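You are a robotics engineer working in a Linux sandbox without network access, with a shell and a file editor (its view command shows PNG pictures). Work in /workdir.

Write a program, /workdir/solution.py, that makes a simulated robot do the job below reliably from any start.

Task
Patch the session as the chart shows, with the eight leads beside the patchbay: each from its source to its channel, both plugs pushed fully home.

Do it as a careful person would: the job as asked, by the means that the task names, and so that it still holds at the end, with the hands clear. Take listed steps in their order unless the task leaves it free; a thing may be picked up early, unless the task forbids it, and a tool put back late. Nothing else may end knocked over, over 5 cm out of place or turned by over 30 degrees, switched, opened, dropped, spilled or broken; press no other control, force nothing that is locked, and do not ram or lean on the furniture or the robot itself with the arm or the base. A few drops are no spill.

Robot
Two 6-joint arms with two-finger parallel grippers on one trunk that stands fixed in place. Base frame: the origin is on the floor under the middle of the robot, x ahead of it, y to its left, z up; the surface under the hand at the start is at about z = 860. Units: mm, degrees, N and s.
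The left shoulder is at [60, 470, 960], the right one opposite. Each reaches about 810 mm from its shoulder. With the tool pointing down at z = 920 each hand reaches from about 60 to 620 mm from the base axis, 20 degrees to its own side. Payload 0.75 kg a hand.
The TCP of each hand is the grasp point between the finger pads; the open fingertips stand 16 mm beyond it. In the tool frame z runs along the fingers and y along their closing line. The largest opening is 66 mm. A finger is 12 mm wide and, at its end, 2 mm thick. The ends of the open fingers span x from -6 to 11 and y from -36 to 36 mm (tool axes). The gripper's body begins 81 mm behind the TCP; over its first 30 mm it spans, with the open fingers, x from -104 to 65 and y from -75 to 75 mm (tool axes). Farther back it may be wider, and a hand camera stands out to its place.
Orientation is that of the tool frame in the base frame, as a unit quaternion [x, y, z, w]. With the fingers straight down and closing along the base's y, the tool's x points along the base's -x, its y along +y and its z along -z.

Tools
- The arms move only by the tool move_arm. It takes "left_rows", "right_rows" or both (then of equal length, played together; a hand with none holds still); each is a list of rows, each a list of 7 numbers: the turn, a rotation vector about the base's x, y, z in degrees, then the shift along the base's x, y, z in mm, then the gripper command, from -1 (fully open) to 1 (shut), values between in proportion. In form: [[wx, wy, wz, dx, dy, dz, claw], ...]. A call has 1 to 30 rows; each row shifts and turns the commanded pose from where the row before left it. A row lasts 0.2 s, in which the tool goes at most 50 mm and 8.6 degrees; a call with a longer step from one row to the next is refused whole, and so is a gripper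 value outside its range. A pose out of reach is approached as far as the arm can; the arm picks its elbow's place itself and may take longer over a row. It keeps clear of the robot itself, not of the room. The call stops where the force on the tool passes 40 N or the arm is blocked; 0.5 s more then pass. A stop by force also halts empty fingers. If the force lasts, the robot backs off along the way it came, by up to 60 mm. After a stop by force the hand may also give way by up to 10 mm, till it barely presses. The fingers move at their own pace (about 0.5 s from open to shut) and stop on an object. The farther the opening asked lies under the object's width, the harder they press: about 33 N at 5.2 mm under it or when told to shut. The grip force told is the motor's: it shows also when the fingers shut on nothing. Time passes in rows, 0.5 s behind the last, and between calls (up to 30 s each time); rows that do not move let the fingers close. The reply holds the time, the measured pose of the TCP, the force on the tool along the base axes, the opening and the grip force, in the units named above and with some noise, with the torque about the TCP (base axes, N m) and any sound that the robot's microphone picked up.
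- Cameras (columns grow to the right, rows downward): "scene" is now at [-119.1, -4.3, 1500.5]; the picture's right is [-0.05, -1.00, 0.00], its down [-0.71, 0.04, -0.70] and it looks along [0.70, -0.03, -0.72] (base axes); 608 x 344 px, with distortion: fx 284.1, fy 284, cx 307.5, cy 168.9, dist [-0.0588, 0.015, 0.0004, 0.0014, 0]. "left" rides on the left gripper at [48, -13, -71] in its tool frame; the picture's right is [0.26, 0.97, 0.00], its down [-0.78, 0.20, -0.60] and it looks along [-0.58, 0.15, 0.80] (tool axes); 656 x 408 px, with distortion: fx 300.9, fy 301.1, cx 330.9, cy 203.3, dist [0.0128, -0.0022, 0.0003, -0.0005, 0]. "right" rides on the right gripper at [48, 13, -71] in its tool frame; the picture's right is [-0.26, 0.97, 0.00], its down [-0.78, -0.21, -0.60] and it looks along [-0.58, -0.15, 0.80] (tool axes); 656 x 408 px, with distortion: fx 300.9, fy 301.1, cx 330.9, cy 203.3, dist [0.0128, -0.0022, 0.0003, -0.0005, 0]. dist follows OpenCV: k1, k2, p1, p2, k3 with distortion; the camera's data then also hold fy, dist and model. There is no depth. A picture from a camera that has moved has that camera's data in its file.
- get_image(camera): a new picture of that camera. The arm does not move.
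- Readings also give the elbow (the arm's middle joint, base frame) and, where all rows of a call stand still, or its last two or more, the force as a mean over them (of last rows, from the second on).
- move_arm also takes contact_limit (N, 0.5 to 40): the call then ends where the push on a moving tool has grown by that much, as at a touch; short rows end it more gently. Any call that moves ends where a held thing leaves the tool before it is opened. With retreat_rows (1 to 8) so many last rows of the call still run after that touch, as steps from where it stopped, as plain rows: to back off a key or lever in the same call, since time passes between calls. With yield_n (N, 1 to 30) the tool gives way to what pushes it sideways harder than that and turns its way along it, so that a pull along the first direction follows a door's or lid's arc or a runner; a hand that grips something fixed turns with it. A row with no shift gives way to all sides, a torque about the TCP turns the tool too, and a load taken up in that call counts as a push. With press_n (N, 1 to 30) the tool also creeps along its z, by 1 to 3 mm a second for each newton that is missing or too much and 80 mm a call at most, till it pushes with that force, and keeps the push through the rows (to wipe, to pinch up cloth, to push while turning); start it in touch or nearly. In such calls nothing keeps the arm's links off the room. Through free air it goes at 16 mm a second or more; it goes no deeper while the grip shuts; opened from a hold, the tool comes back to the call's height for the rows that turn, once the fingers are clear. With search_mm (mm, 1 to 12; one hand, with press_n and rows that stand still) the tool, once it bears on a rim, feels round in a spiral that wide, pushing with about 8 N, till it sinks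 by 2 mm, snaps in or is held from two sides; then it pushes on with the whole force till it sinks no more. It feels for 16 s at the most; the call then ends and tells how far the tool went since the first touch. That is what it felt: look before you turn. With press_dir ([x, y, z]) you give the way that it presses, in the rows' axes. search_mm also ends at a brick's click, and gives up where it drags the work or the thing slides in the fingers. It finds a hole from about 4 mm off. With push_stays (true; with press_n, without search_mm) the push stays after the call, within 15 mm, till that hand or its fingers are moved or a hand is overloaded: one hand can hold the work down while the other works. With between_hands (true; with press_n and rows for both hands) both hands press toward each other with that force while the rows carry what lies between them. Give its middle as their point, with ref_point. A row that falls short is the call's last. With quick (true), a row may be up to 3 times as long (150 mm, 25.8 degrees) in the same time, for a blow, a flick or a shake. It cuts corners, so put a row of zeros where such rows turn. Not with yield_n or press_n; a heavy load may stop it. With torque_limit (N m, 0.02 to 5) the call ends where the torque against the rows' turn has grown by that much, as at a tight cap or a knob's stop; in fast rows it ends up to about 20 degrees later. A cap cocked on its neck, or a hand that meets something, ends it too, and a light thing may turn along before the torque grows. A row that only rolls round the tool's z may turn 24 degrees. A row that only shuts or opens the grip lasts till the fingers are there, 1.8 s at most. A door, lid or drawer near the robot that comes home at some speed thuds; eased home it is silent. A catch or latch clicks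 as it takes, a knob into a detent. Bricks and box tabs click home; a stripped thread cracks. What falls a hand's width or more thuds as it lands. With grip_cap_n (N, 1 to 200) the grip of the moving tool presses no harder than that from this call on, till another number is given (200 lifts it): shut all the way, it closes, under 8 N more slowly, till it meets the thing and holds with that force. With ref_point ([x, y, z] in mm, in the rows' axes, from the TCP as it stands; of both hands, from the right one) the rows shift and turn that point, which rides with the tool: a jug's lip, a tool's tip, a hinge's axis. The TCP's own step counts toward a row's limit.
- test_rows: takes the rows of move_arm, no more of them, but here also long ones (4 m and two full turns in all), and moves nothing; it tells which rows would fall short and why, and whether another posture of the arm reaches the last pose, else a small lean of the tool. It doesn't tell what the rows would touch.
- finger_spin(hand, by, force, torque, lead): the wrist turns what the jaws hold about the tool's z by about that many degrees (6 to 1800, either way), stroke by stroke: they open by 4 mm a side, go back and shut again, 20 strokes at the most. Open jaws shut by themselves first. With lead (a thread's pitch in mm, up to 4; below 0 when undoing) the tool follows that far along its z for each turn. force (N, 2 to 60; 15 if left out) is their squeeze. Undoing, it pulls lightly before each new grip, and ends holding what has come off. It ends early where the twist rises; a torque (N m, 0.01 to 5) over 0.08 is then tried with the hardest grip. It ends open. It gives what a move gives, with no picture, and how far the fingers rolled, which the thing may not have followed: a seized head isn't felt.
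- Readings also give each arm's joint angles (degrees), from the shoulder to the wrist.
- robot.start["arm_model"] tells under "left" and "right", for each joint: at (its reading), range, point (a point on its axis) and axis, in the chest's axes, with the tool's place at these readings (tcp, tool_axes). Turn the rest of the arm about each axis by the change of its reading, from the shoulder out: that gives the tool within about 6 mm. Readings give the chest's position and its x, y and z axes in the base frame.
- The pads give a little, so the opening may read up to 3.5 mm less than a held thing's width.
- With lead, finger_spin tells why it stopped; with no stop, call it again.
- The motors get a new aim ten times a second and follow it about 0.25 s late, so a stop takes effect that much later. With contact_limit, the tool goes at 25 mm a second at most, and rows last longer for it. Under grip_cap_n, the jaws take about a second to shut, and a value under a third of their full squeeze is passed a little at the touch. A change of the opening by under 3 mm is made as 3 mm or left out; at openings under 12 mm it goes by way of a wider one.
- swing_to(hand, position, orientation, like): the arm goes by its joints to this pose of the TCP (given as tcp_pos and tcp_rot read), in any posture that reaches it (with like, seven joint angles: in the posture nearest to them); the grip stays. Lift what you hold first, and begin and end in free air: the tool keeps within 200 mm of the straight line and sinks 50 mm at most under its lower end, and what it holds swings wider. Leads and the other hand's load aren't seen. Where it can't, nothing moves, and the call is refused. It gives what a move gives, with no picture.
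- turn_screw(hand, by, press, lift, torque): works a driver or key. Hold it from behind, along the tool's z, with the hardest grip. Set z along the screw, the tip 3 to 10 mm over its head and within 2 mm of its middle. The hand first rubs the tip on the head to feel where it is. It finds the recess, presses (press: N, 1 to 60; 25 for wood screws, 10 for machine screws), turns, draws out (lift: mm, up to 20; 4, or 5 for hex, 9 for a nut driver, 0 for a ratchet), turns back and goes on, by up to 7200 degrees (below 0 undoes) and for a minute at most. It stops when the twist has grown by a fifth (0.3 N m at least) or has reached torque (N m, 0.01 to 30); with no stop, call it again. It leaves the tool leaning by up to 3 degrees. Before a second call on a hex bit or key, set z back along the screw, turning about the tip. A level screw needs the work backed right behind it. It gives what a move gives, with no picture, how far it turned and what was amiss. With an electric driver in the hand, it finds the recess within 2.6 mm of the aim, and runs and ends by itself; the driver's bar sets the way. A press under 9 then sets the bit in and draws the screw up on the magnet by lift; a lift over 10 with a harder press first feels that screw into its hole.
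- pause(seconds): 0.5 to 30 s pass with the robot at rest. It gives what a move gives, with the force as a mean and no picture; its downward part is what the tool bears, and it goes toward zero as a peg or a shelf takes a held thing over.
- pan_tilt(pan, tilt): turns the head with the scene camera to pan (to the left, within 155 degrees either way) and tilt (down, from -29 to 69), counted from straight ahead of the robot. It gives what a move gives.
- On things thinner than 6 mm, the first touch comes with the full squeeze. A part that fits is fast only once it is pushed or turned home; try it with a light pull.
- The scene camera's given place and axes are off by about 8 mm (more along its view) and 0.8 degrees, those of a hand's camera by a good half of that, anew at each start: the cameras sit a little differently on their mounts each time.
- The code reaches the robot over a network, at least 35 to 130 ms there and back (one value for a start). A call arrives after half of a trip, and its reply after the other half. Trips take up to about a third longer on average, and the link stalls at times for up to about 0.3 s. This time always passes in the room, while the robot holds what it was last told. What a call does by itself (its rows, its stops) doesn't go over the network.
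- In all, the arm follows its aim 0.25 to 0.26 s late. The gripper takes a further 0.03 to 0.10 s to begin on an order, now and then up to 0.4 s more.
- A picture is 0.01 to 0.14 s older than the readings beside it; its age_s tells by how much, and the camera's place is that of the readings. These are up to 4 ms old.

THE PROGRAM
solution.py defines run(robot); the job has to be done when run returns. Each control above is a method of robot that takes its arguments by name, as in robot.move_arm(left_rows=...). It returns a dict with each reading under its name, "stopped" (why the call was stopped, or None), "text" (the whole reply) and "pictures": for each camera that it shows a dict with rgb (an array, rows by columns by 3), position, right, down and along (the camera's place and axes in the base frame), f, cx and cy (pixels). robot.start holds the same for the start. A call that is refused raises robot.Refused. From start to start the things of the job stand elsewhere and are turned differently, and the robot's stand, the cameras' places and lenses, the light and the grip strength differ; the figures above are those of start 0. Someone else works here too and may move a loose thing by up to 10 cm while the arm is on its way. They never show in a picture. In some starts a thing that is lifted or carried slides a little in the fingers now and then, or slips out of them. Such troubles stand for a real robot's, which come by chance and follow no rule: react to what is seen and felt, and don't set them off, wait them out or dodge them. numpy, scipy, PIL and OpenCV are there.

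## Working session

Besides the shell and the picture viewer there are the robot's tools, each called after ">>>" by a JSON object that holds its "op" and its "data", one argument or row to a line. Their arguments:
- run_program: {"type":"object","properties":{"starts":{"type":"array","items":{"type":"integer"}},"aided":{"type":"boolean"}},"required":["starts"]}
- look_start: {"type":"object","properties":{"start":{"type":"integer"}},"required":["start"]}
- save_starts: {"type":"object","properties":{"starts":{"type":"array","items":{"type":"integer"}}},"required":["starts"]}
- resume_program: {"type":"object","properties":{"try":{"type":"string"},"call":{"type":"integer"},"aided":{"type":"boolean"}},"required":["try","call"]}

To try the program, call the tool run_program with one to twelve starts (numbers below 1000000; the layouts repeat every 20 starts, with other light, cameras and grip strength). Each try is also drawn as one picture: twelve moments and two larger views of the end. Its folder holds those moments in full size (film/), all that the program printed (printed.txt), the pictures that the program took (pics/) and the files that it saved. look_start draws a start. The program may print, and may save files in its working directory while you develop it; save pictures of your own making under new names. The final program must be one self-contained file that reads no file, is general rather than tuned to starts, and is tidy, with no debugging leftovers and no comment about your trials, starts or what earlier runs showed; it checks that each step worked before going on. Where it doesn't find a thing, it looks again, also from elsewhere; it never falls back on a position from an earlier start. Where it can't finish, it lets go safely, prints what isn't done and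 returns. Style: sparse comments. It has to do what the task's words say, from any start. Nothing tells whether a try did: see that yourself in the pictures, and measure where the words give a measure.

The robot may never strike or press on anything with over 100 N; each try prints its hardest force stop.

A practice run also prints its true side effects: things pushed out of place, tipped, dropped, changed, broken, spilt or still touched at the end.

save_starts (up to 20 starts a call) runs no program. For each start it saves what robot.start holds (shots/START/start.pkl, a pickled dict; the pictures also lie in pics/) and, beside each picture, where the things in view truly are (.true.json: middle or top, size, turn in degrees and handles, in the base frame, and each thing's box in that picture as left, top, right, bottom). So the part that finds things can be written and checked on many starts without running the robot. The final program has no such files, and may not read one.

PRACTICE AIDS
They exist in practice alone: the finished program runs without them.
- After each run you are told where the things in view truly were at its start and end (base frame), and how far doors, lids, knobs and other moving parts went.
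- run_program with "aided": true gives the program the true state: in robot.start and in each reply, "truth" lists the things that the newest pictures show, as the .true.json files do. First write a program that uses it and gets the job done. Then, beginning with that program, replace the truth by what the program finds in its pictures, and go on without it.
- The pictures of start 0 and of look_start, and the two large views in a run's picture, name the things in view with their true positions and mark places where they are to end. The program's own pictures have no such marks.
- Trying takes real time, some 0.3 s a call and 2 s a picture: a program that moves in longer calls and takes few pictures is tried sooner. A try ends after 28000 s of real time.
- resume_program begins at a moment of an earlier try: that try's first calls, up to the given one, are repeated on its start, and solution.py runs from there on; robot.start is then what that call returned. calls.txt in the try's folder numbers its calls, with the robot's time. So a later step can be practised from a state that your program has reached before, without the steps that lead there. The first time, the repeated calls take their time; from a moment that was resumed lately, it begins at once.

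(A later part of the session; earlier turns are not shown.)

```bash
cd /workdir && for s in 104 116 118 119; do echo == $s; ls runs/030_start$s; ls runs/030_start$s/film; cat runs/030_start$s/printed.txt | tail -5; tail -3 runs/030_start$s/calls.txt; ls runs/030_start$s/pics | tail -4; done; sed -n 1800,1913p solution.py
```

```text
== 104
calls.txt
film
film.png
pics
printed.txt
solution.py
00_0s.png
01_55s.png
02_128s.png
03_204s.png
04_363s.png
05_549s.png
06_712s.png
07_840s.png
08_989s.png
09_1094s.png
10_1298s.png
11_1420s.png
All eight leads are patched.
1259 1417.5 s move_arm
1260 1419.3 s move_arm
1261 1420.3 s move_arm
996_left.json
996_left.png
998_left.json
998_left.png
== 116
calls.txt
film
film.png
pics
printed.txt
solution.py
00_0s.png
01_95s.png
02_186s.png
03_418s.png
04_677s.png
05_836s.png
06_1190s.png
07_1299s.png
08_1350s.png
09_1566s.png
10_1578s.png
11_1660s.png
All eight leads are patched.
1414 1656.6 s move_arm
1415 1657.6 s move_arm
1416 1659.8 s move_arm
998_left.json
998_left.png
999_right.json
999_right.png
== 118
calls.txt
film
film.png
pics
printed.txt
solution.py
00_0s.png
01_103s.png
02_256s.png
03_720s.png
04_959s.png
05_1246s.png
06_1397s.png
07_1414s.png
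08_1541s.png
09_1641s.png
10_1682s.png
11_1740s.png
Not patched: green, white, pink
1400 1736.3 s move_arm
1401 1737.4 s move_arm
1402 1739.7 s move_arm
994_right.json
994_right.png
999_right.json
999_right.png
== 119
calls.txt
film
film.png
pics
printed.txt
solution.py
00_0s.png
01_55s.png
02_124s.png
03_188s.png
04_291s.png
05_516s.png
06_636s.png
07_771s.png
08_903s.png
09_1031s.png
10_1142s.png
11_1176s.png
All eight leads are patched.
1087 1172.9 s move_arm
1088 1173.9 s move_arm
1089 1175.6 s move_arm
975_right.json
975_right.png
990_right.json
990_right.png
            return self.shift(colour)
        if self.snags > 1 and standing and standing[0] not in self.fast:
            self.snags = 0
            return self.tow(colour)
        plugs = self.find(colour)
        for plug in plugs:
            hand = self.nearest_hand(plug.middle)
            if route(colour, hand.side, self.seated, self.reach)[1] is None:
                return self.tow(colour) if set(standing) & set(goals_of(colour)) else self.shift(colour)
            grasp = self.grasp(hand, plug)
            if grasp:
                return self.pick(self.use(hand), colour, plug, grasp)
        if self.setbacks < 7 and any(self.rake(self.nearest_hand(plug.middle), plug) for plug in plugs if not hangs(plug.middle)):
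            self.setbacks += 1
            return self.disturb(colour)
        if not standing or standing[0] in self.fast or standing[0] in self.caught and not self.setbacks:
            self.disturb(colour)
            raise Trouble("no plug of the lead can be gripped")
        self.tow(colour)

    def recover(self, colour, snagged):
        """Gets the hands clear after a step that failed. Where the patchbay may have moved, it has to be found anew."""
        for hand in self.hands.values():
            with suppress(Trouble):
                if hand.held and not hand.holds():
                    hand.held = None
                    self.disturb(colour, more=[hand.pose()[0]])
                if hand.gap < 20:
                    hand.grip(0 if hand.held else 26, grip_cap_n=200)
                if not snagged:
                    hand.rise(90)
        if snagged or self.bay_has_moved():
            self.empty_hands(colour)
            self.snags += snagged
            if not snagged or self.bay_has_moved():
                self.bay = None

    def empty_hands(self, colour):
        for hand in self.hands.values():
            if hand.held:
                with suppress(Trouble):
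                    self.lay_down(hand, colour)
            if hand.gap < 20:
                hand.held = None
                hand.grip(26, grip_cap_n=200)

    def patch(self, colour):
        self.setbacks = self.snags = 0
        for hand in self.hands.values():
            hand.tugs = 0
        for _ in range(24):
            if self.done(colour) or self.setbacks > 9 or self.late():
                break
            try:
                if self.bay is None:
                    self.set_out()
                self.advance(colour)
            except Trouble as trouble:
                self.setbacks += 1
                self.recover(colour, isinstance(trouble, Snag))
        self.empty_hands(colour)

    def review(self, lap):
        """Looks the patchbay over. A plug that seems proud is put down for a closer look and another push; so is one that
        can't be made out, if its push was in doubt or a cord has been tugged since."""
        unsure = {key for key in self.seated if not self.proud[key]}
        for y in (114, 38, -38, -114):
            place = np.array([-95, y, 105])
            hand = self.use(self.nearest_hand(place))
            pose = hand.within_reach(place, upright(180, 10))
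            hand.go(*hand.over_cords(*pose), pose, gap=OPEN, pace=48)
            view = hand.look()
            for key in [key for key in unsure if abs(jack(*key)[1] - y) < 100]:
                if self.gauge(view, key, 1.1 + lap, 0.2 if lap == 0 else 0.32).quality > 0.32 or self.proud[key]:
                    self.proud[key] = min(self.proud[key], DOUBTED)
                    unsure.remove(key)
        for key in [key for key in self.seated if self.stalls[key] and self.proud[key] <= DOUBTED]:
            with suppress(Trouble):
                self.scrutinize(key)
        shaken = any(hand.strained or "pop" in hand.heard for hand in self.hands.values())
        doubted = (unsure if shaken else set()) | (self.unseen if lap == 0 else set())
        self.proud.update({key: DOUBTED for key in doubted if key in self.seated and not self.proud[key]})
        for hand in self.hands.values():
            hand.heard, hand.strained = "", False

    def work(self):
        self.set_out()
        order = working_order(self.sides, self.reach)
        self.patch_all(order)

    def patch_all(self, order):
        for lap in range(4):
            for colour in order:
                if not self.done(colour):
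                    if self.bay_has_moved():
                        self.bay = None
                    self.patch(colour)
            with suppress(Trouble):
                self.review(lap)
            if all(map(self.done, order)) or self.late():
                break


def run(robot):
    job = Job(robot)
    try:
        job.work()
    except Trouble as trouble:
        print("Stopped:", trouble)
    for hand in job.hands.values():
        with suppress(Trouble):
            job.rest(hand)
    left = [colour for colour in CHART if not job.done(colour)]
    print("Not patched: " + ", ".join(left) if left else "All eight leads are patched.")
```

View /workdir/runs/030_start104/film.png

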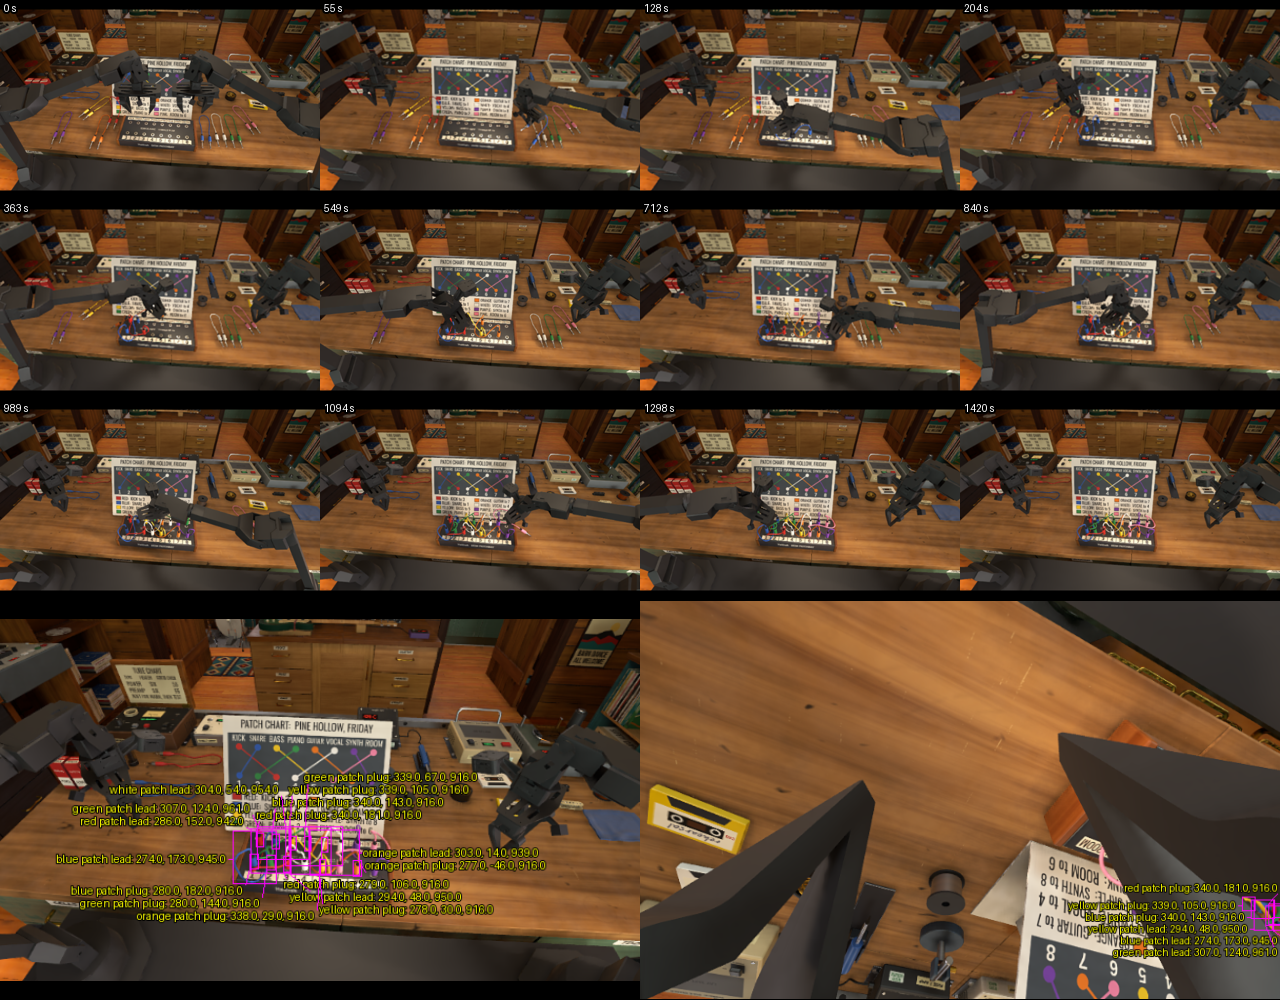

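View /workdir/runs/030_start118/film.png

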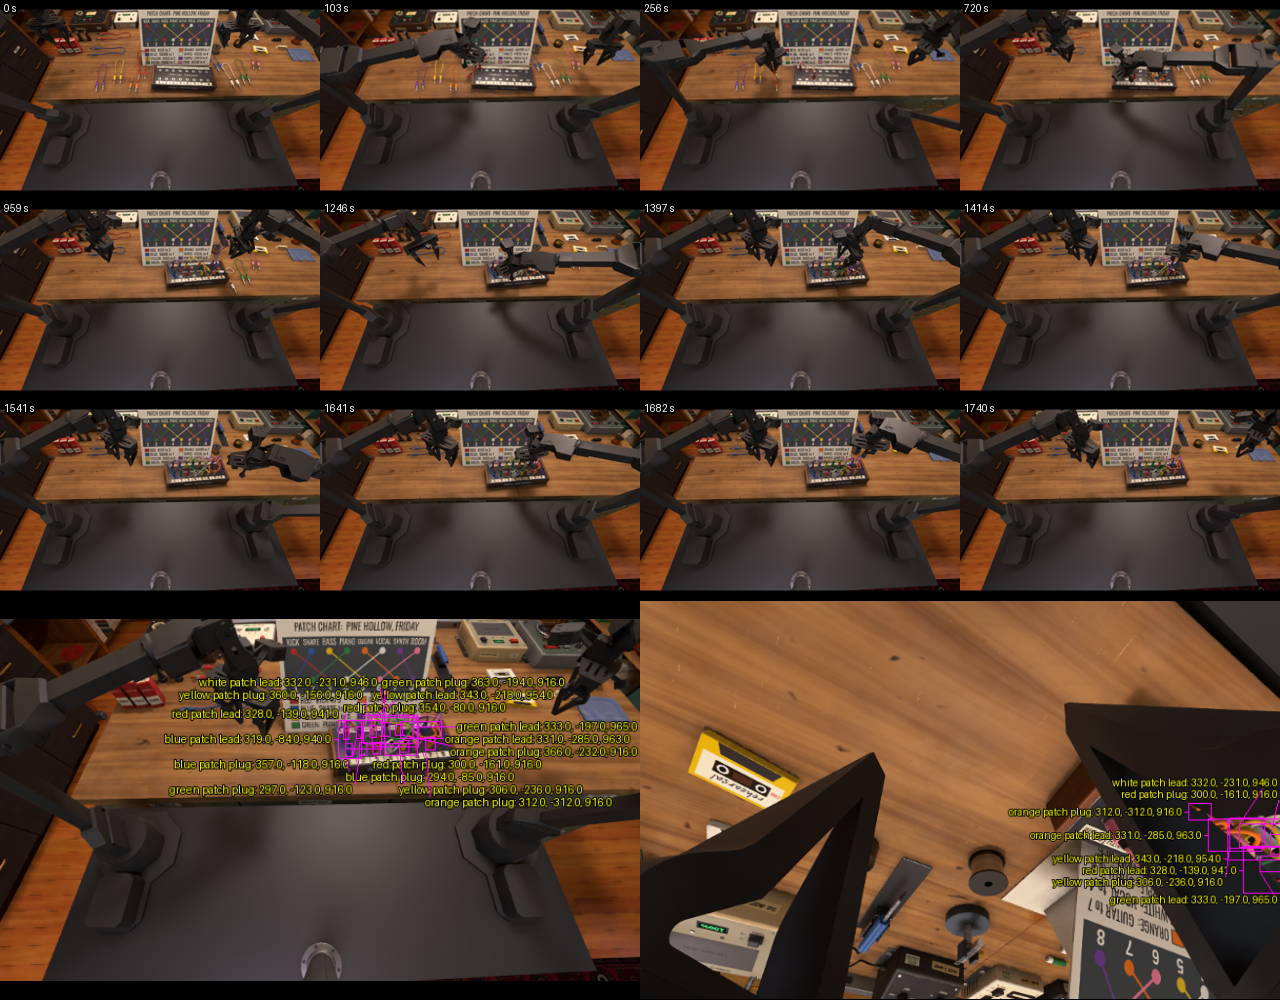

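```bash
cd /workdir && cat mg.py; for s in 104 116 118 119; do echo == $s; ls runs/030_start$s/pics/*.png | xargs -n1 basename | sort -n | tail -14 | tr '\n' ' '; echo; done; grep -n -A10 "^CHART" solution.py; sed -n 1,20p solution.py
```

```text
import sys, cv2, numpy as np
# usage: mg.py out cols scale files...
out,cols,sc=sys.argv[1],int(sys.argv[2]),float(sys.argv[3])
ims=[]
for f in sys.argv[4:]:
    im=cv2.imread(f)
    c=np.zeros((408,656,3),np.uint8); 
    if im.shape[0]>408 or im.shape[1]>656:
        k=min(408/im.shape[0],656/im.shape[1]); im=cv2.resize(im,None,fx=k,fy=k,interpolation=cv2.INTER_AREA)
    c[:im.shape[0],:im.shape[1]]=im[:408,:656]
    c=cv2.resize(c,None,fx=sc,fy=sc,interpolation=cv2.INTER_CUBIC if sc>1 else cv2.INTER_AREA)
    cv2.putText(c,f.split('/')[-1][:-4],(5,c.shape[0]-8),0,0.55,(0,255,255),2)
    ims.append(c)
while len(ims)%cols: ims.append(np.zeros_like(ims[0]))
cv2.imwrite(out,np.vstack([np.hstack(ims[i:i+cols]) for i in range(0,len(ims),cols)]))
== 104
1282_left.png 1284_left.png 1286_left.png 1289_left.png 1292_left.png 1294_left.png 1298_right.png 1300_right.png 1304_left.png 1306_left.png 1308_left.png 1310_left.png 1312_left.png 1314_left.png 
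== 116
1442_left.png 1444_left.png 1448_right.png 1450_right.png 1452_right.png 1454_right.png 1456_right.png 1458_right.png 1460_right.png 1462_right.png 1464_right.png 1465_right.png 1467_right.png 1469_right.png 
== 118
1428_scene.png 1430_right.png 1431_right.png 1433_right.png 1435_scene.png 1436_scene.png 1437_scene.png 1440_left.png 1444_right.png 1446_right.png 1448_right.png 1450_right.png 1452_right.png 1454_right.png 
== 119
1110_scene.png 1112_right.png 1114_right.png 1116_right.png 1117_scene.png 1119_right.png 1121_right.png 1122_scene.png 1125_right.png 1128_right.png 1132_left.png 1136_right.png 1138_right.png 1140_right.png 
888:CHART = {"red": (1, 3), "blue": (2, 1), "yellow": (3, 5), "green": (4, 2),
889-         "orange": (5, 7), "white": (6, 4), "purple": (7, 8), "pink": (8, 6)}
890-JACKS = list(product(("source", "channel"), range(1, 9)))
891-# Where a plug's middle lies in the tool's frame when the fingers hold its body, or bear on it from behind.
892-PAD, BEYOND = np.array([5.5, 0.0, 9.0]), np.array([16.8, 0.0, 28.8])
893-FINGERTIP = np.array([5.5, 0.0, 16.0])
894-GRIP_ANGLE, PARKED_DEPTH, HOME_DEPTH, SEATED_HEIGHT, DOUBTED = 28.0, 17.0, TIP - COLLAR, 19.5, 0.5
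895-SPAN, DANGLE_HEIGHT, SURE, ANGLES = 200.0, 205.0, 0.43, (6.0, 38.0)
896-TIME_ALLOWED = 1700.0
897-
898-
"""Patches eight leads into a desk patchbay as its chart shows."""
from collections import namedtuple
from contextlib import suppress
from copy import copy
from functools import lru_cache
from itertools import product

import cv2
import numpy as np
from scipy.optimize import least_squares
from scipy.spatial.transform import Rotation

UP = np.array([0.0, 0.0, 1.0])


def unit(v):
    return np.asarray(v, float) / np.linalg.norm(v, axis=-1, keepdims=True)


def turn(vector):
```

View /workdir/runs/030_start116/film.png

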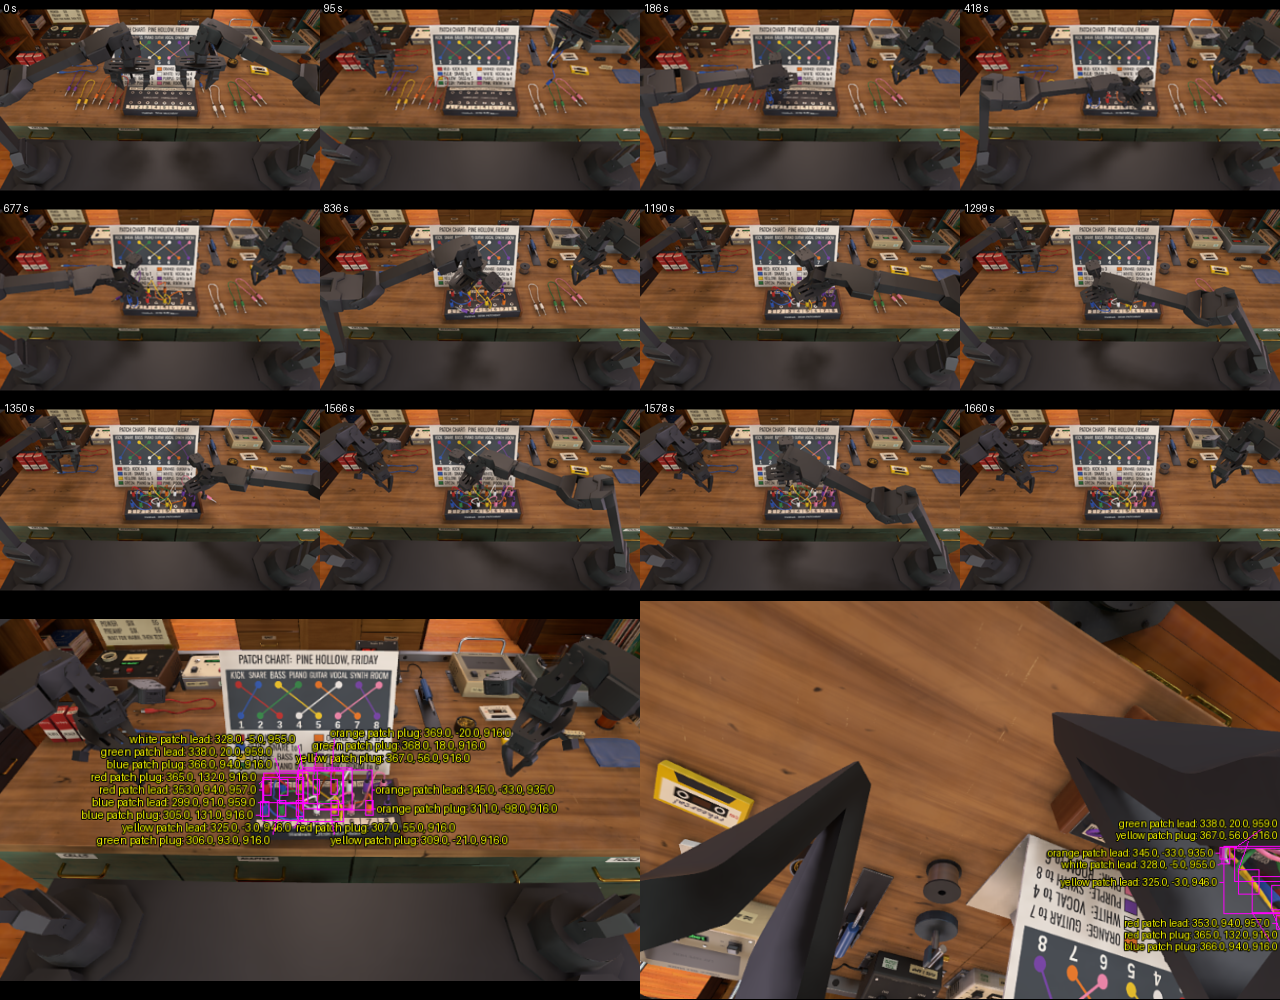

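View /workdir/runs/030_start119/film.png

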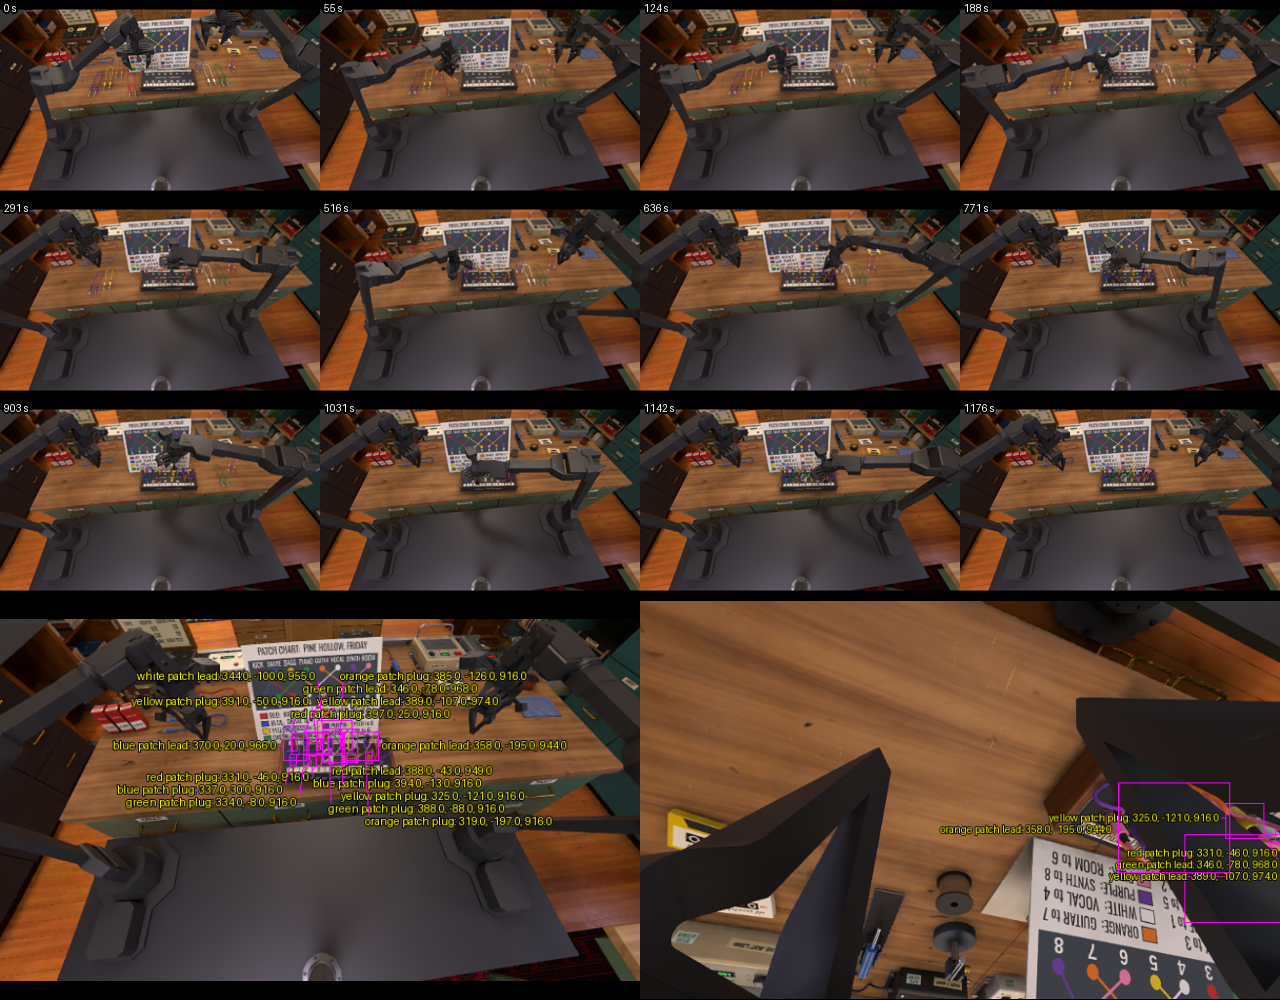

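```bash
cd /workdir && P=runs/030_start; python3 mg.py /tmp/a104.png 2 1.2 ${P}104/pics/1294_left.png ${P}104/pics/1298_right.png ${P}104/pics/1300_right.png ${P}104/pics/1314_left.png; python3 mg.py /tmp/a116.png 2 1.2 ${P}116/pics/1444_left.png ${P}116/pics/1448_right.png ${P}116/pics/1450_right.png ${P}116/pics/1469_right.png;  python3 mg.py /tmp/a118.png 2 1.2 ${P}118/pics/1440_left.png ${P}118/pics/1444_right.png ${P}118/pics/1446_right.png ${P}118/pics/1448_right.png; python3 mg.py /tmp/a119.png 2 1.2 ${P}119/pics/1132_left.png ${P}119/pics/1136_right.png ${P}119/pics/1138_right.png ${P}119/pics/1140_right.png
```

```text
(no output)
```

View /tmp/a104.png

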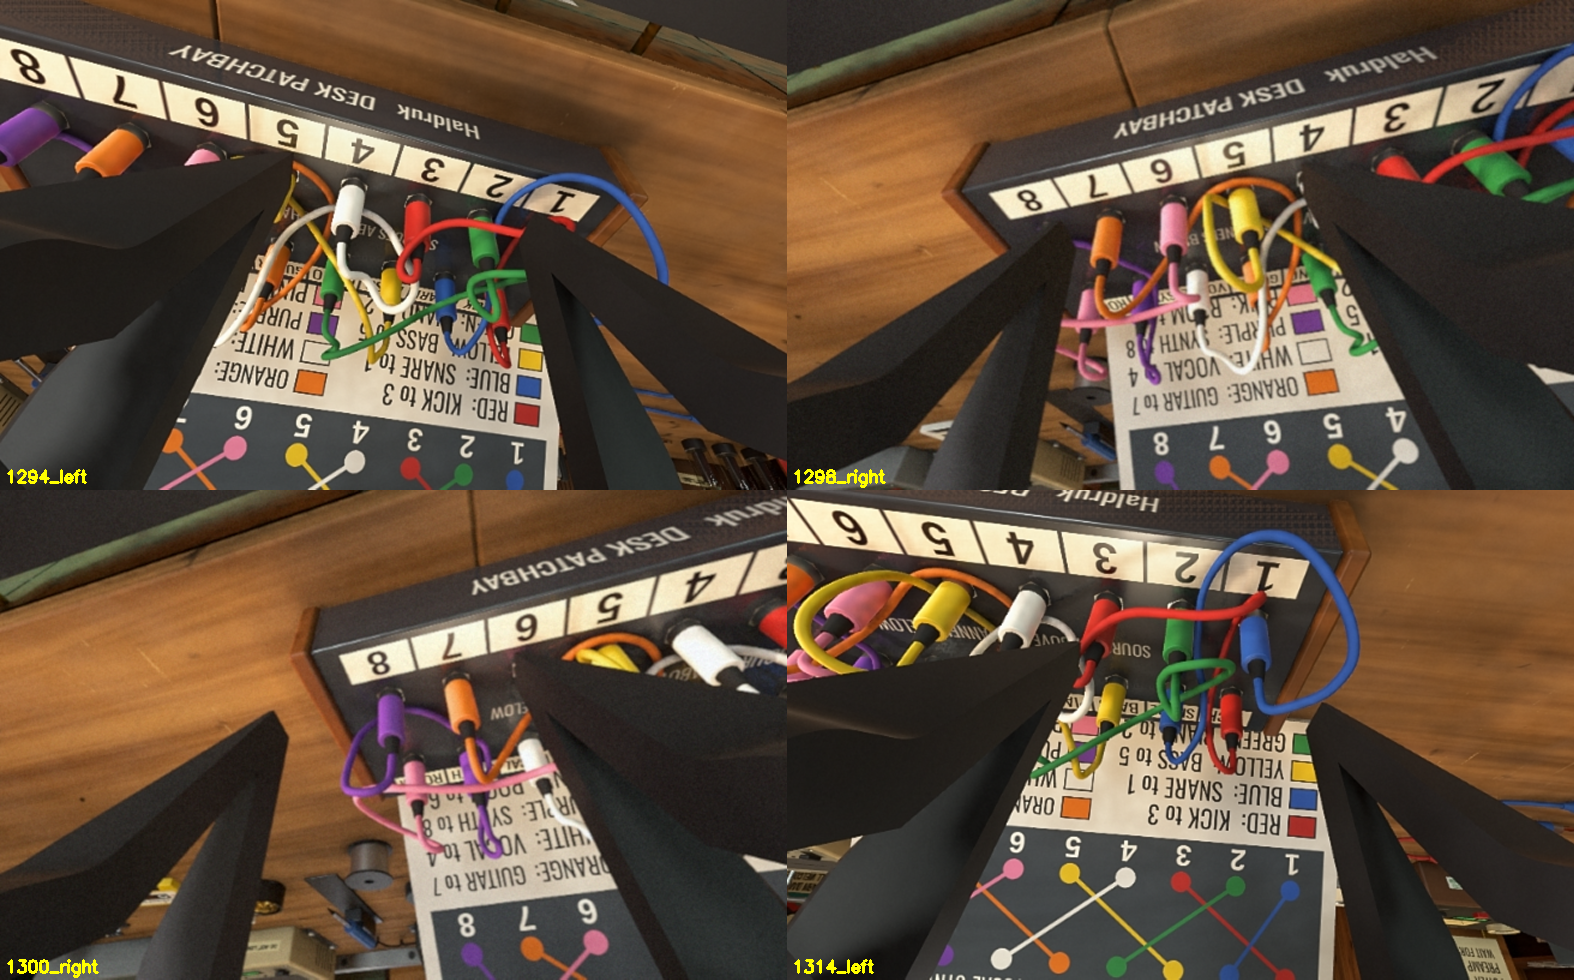

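View /tmp/a116.png

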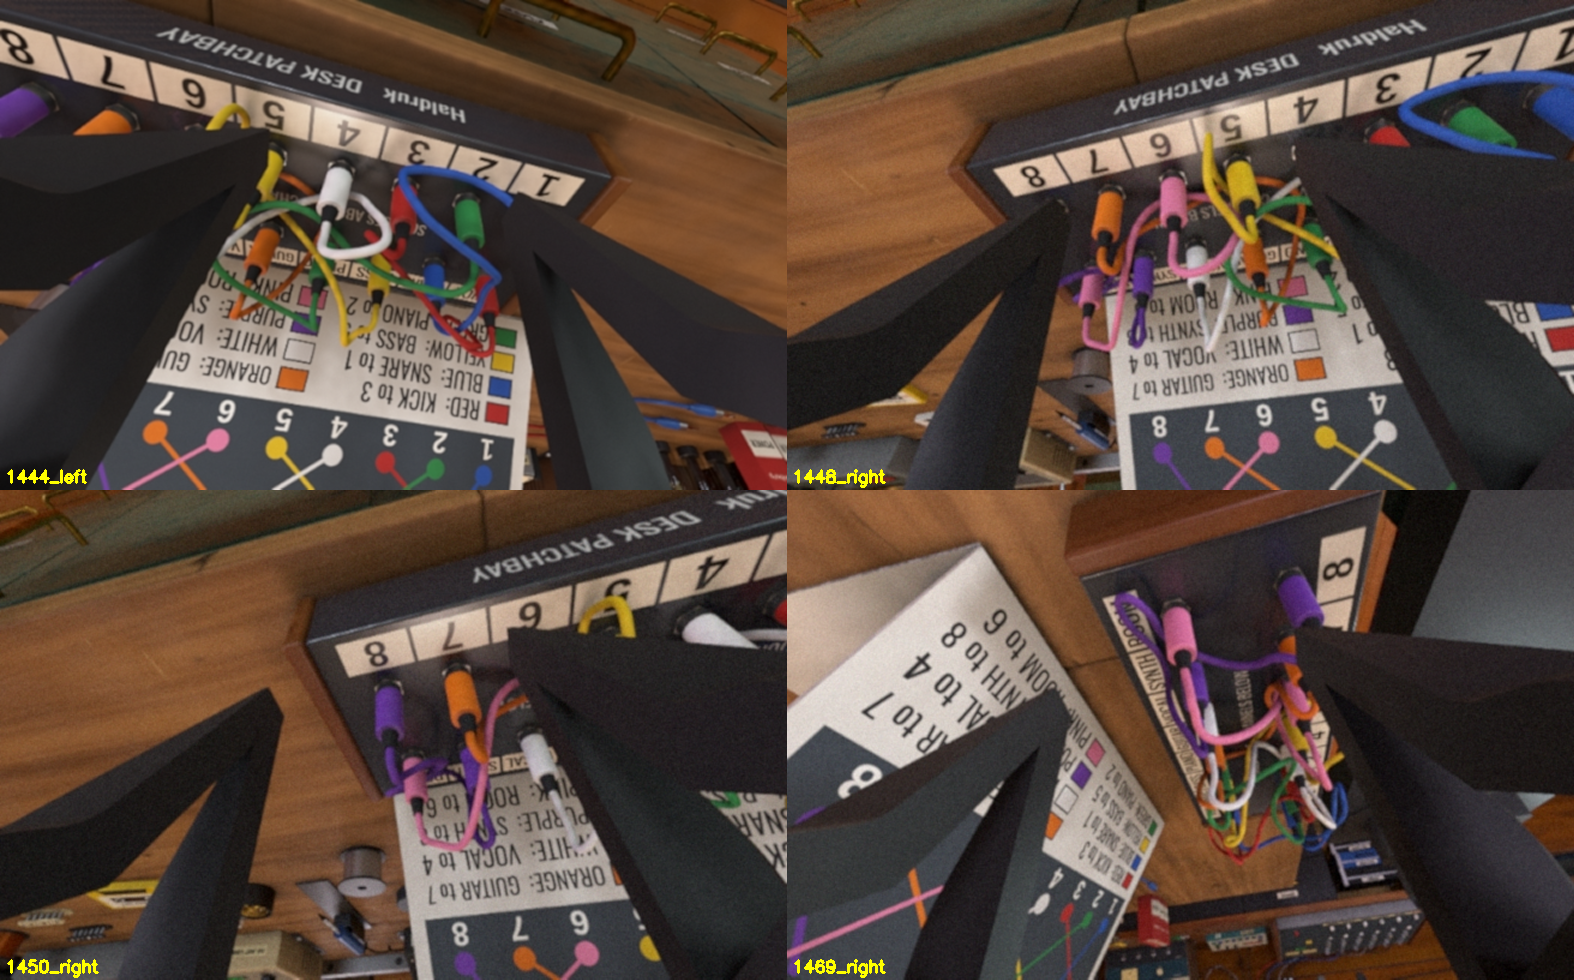

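View /tmp/a118.png

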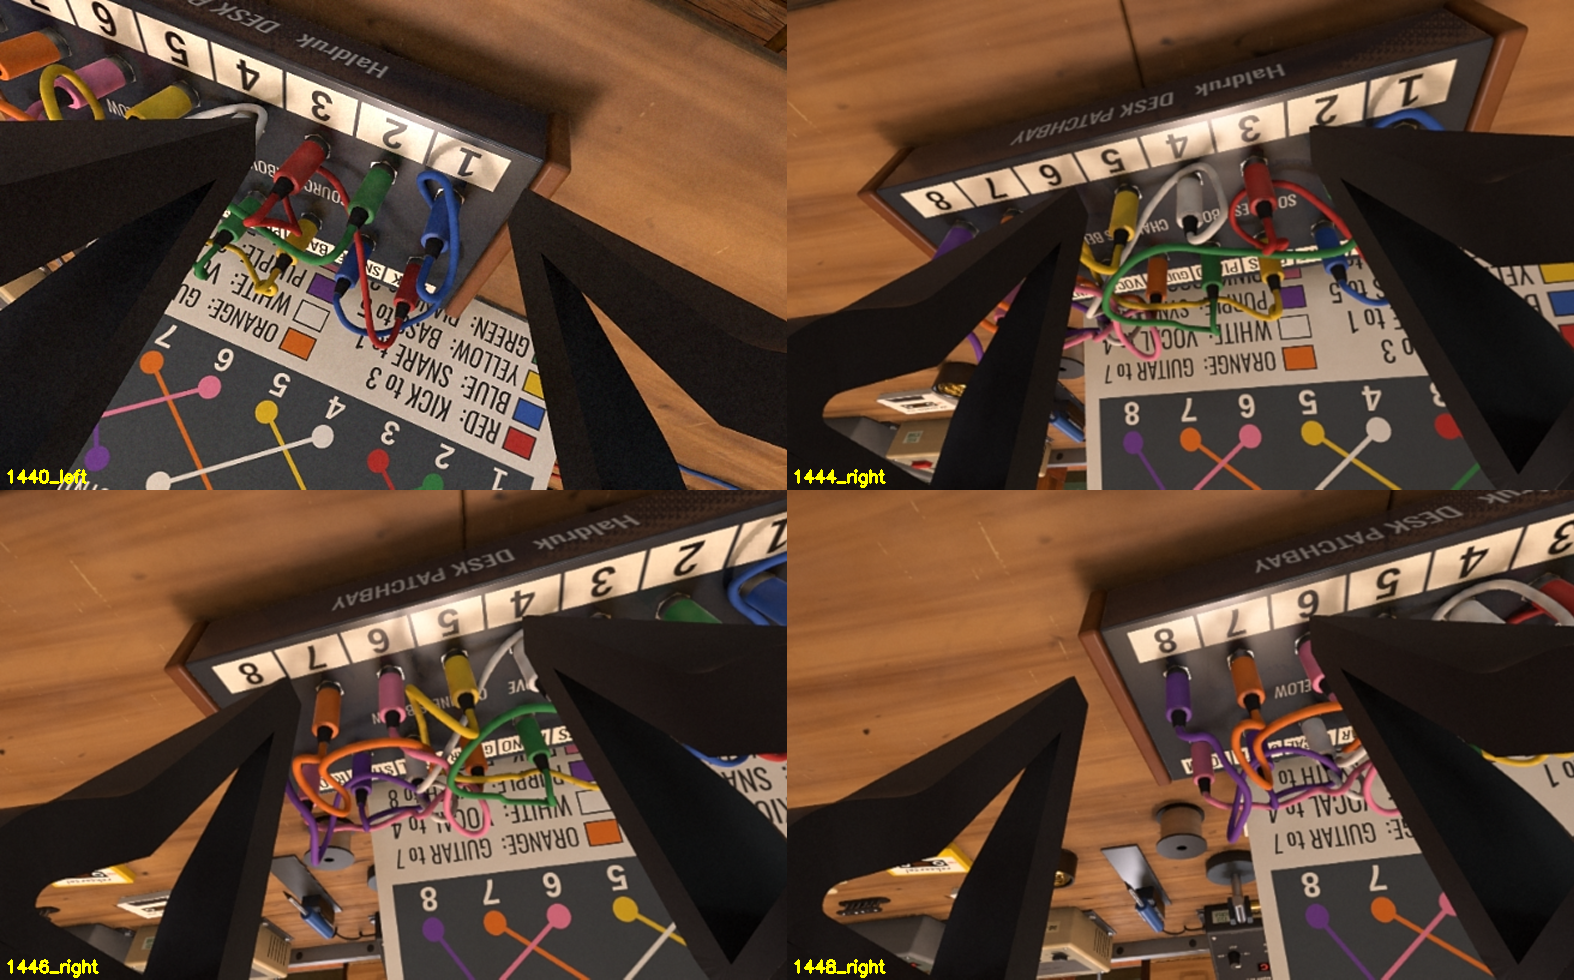

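View /tmp/a119.png

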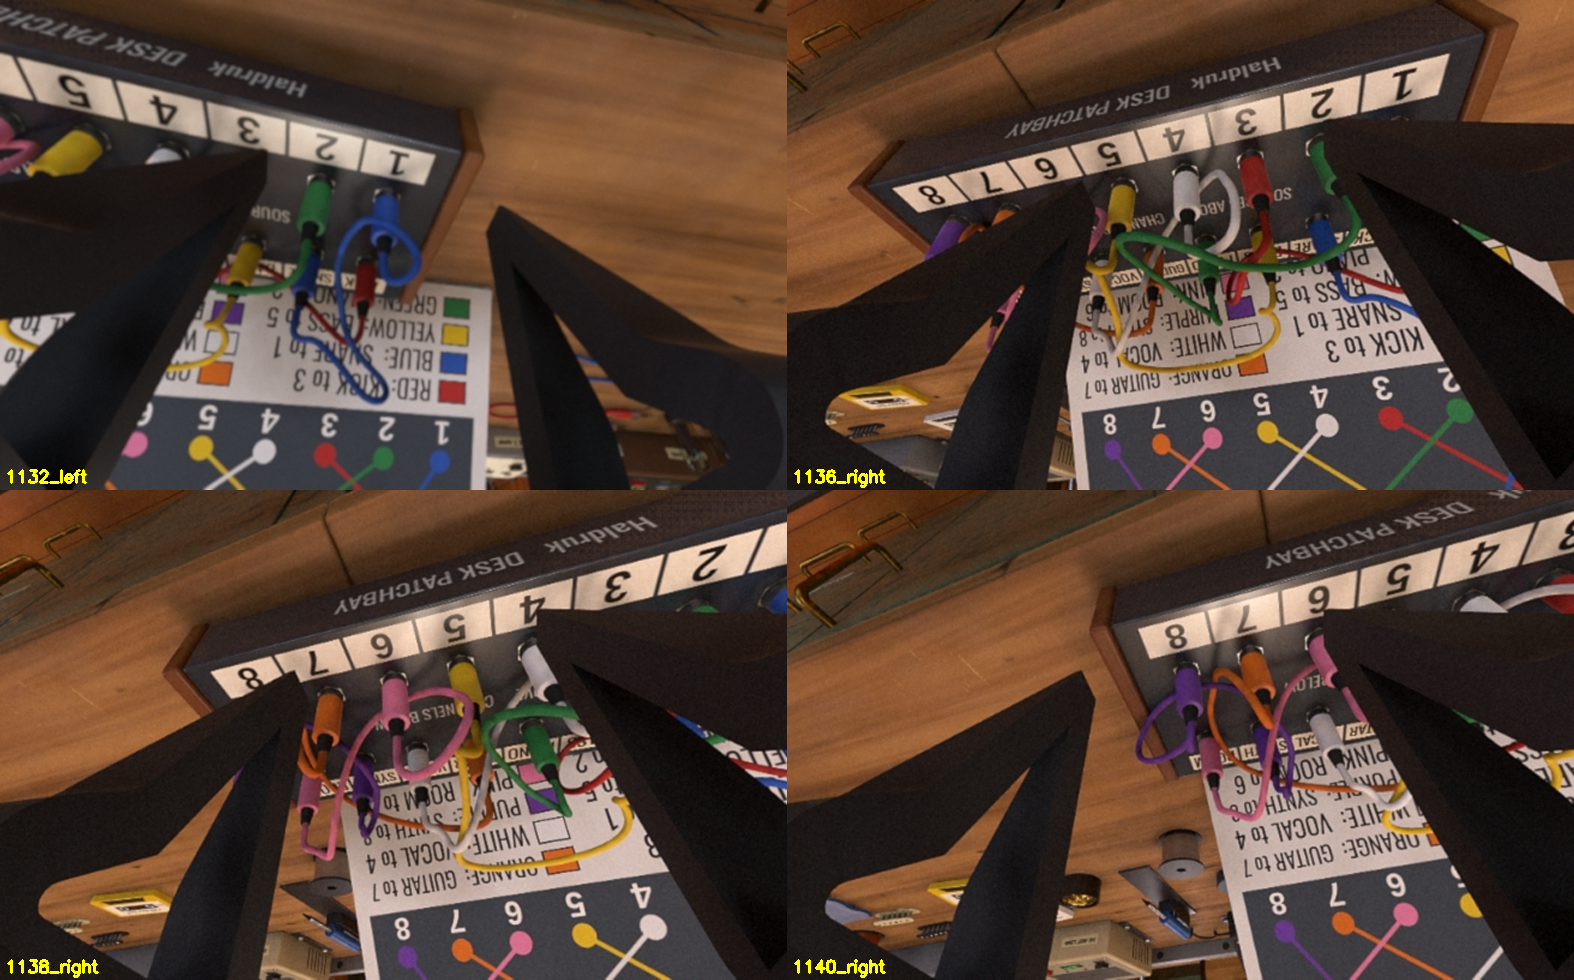

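```bash
cd /workdir && P=runs/030_start118/pics; python3 mg.py /tmp/b118.png 2 1.2 $P/1433_right.png $P/1450_right.png $P/1452_right.png $P/1454_right.png; L=$(ls $P/*_right.png | xargs -n1 basename | sort -n | awk -F_ '$1>1180' | awk 'NR%4==0' | sed "s#^#$P/#" | head -30); python3 mg.py /tmp/c118.png 5 0.55 $L; ls shots | tr '\n' ' '; grep -n -A32 "def gauge" solution.py; grep -n -A26 "def scrutinize" solution.py; sed -n 1775,1800p solution.py
```

```text
0 1 10 11 12 13 14 15 16 17 18 19 2 3 4 5 6 7 8 9 1497:    def gauge(self, view, key, leeway=0.0, sure=0.25):
1498-        """The plug in a jack as a view shows it, or else as it was left. Notes how far it stands proud."""
1499-        plug = standing_plug(view, self.seated[key], jack(*key))
1500-        if plug.quality < sure:
1501-            return self.expected(key)
1502-        height = proudness(plug, view, key)
1503-        tolerance = min(1.3 + 0.3 * self.stalls[key] + (key in self.fast), 2.3) + leeway
1504-        self.proud[key] = 0 if key in self.caught and height < tolerance else max(height, DOUBTED)
1505-        return plug
1506-
1507-    def scrutinize(self, key):
1508-        """Gauges a plug that has stalled before from three sides, since a cord under it can raise it again."""
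1509-        socket, heights = jack(*key), []
1510-        hand = self.use(min((self.hands[side] for side in self.reach[key]), key=lambda hand: np.linalg.norm(hand.shoulder() - socket)))
1511-        for bearing in hand.inward(socket) + np.array([-45, 0, 45]):
1512-            view = self.take_bearings(hand, socket - upright(bearing, 18) @ [-10, 0, 120], bearing, 18)
1513-            plug = standing_plug(view, self.seated[key], socket)
1514-            heights += [proudness(plug, view, key)] * int(plug.quality / 0.14)
1515-        if len(heights) > 1:
1516-            self.unseen.discard(key)
1517-            if np.median(heights) > 2:
1518-                self.proud[key] = min(np.median(heights), 6.5)
1519-                self.stalls[key] += 1
1520-
1521-    def take_bearings(self, hand, place, bearing, lean=10):
1522-        """Sets the hand's readings right by a steep view of the panel, and returns it."""
1523-        pose = hand.within_reach(place, upright(bearing, lean))
1524-        if hand.held:
1525-            hand.ease(pose)
1526-        else:
1527-            hand.go(*hand.over_cords(*pose), pose, gap=OPEN, pace=48)
1528-        view = hand.look()
1529-        return view if hand.marks >= 8 else hand.look(anew=True)
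1507:    def scrutinize(self, key):
1508-        """Gauges a plug that has stalled before from three sides, since a cord under it can raise it again."""
1509-        socket, heights = jack(*key), []
1510-        hand = self.use(min((self.hands[side] for side in self.reach[key]), key=lambda hand: np.linalg.norm(hand.shoulder() - socket)))
1511-        for bearing in hand.inward(socket) + np.array([-45, 0, 45]):
1512-            view = self.take_bearings(hand, socket - upright(bearing, 18) @ [-10, 0, 120], bearing, 18)
1513-            plug = standing_plug(view, self.seated[key], socket)
1514-            heights += [proudness(plug, view, key)] * int(plug.quality / 0.14)
1515-        if len(heights) > 1:
1516-            self.unseen.discard(key)
1517-            if np.median(heights) > 2:
1518-                self.proud[key] = min(np.median(heights), 6.5)
1519-                self.stalls[key] += 1
1520-
1521-    def take_bearings(self, hand, place, bearing, lean=10):
1522-        """Sets the hand's readings right by a steep view of the panel, and returns it."""
1523-        pose = hand.within_reach(place, upright(bearing, lean))
1524-        if hand.held:
1525-            hand.ease(pose)
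1526-        else:
1527-            hand.go(*hand.over_cords(*pose), pose, gap=OPEN, pace=48)
1528-        view = hand.look()
1529-        return view if hand.marks >= 8 else hand.look(anew=True)
1530-
1531-    def hover(self, hand, key):
1532-        """Brings the open fingers over a standing plug. Returns the plug and the tool's axes for it."""
1533-        held = gripped(GRIP_ANGLE, PAD)
                other = next((other for other in standing if other != key), other_goal)
                cost = winding([(key, goal), (other, other_goal)]) + 3 * max(np.linalg.norm(jack(*goal) - jack(*other)) - SPAN, 0)
                moves.append((cost + 300 * (not self.reach[other] & self.reach[other_goal]), key, goal))
        if not moves:
            raise Trouble("a goal is taken or out of reach")
        _, key, goal = min(moves)
        hand = self.use(min((self.hands[side] for side in self.reach[key] & self.reach[goal]),
                            key=lambda hand: np.linalg.norm(hand.shoulder() - jack(*goal))))
        self.pull(hand, key)
        bearing = self.stance(hand, goal, hand.held, hand.anchor)
        if bearing is None:
            self.reach[goal] = self.reach[goal] - {hand.side} or {-hand.side}
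            raise Trouble("a jack is out of reach")
        self.insert(hand, colour, goal, bearing, regripped=True)

    def advance(self, colour):
        """Moves one plug of the lead a stage on."""
        standing = self.standing(colour)
        for hand in self.hands.values():
            if hand.held:
                return self.place(hand, colour)
        stalled = any(self.proud[key] and 0 < self.stalls[key] < 4 for key in standing if key in goals_of(colour))
        if stalled or set(standing) == set(goals_of(colour)):
            return self.press(colour)
        if len(standing) == 2:
            return self.shift(colour)
```

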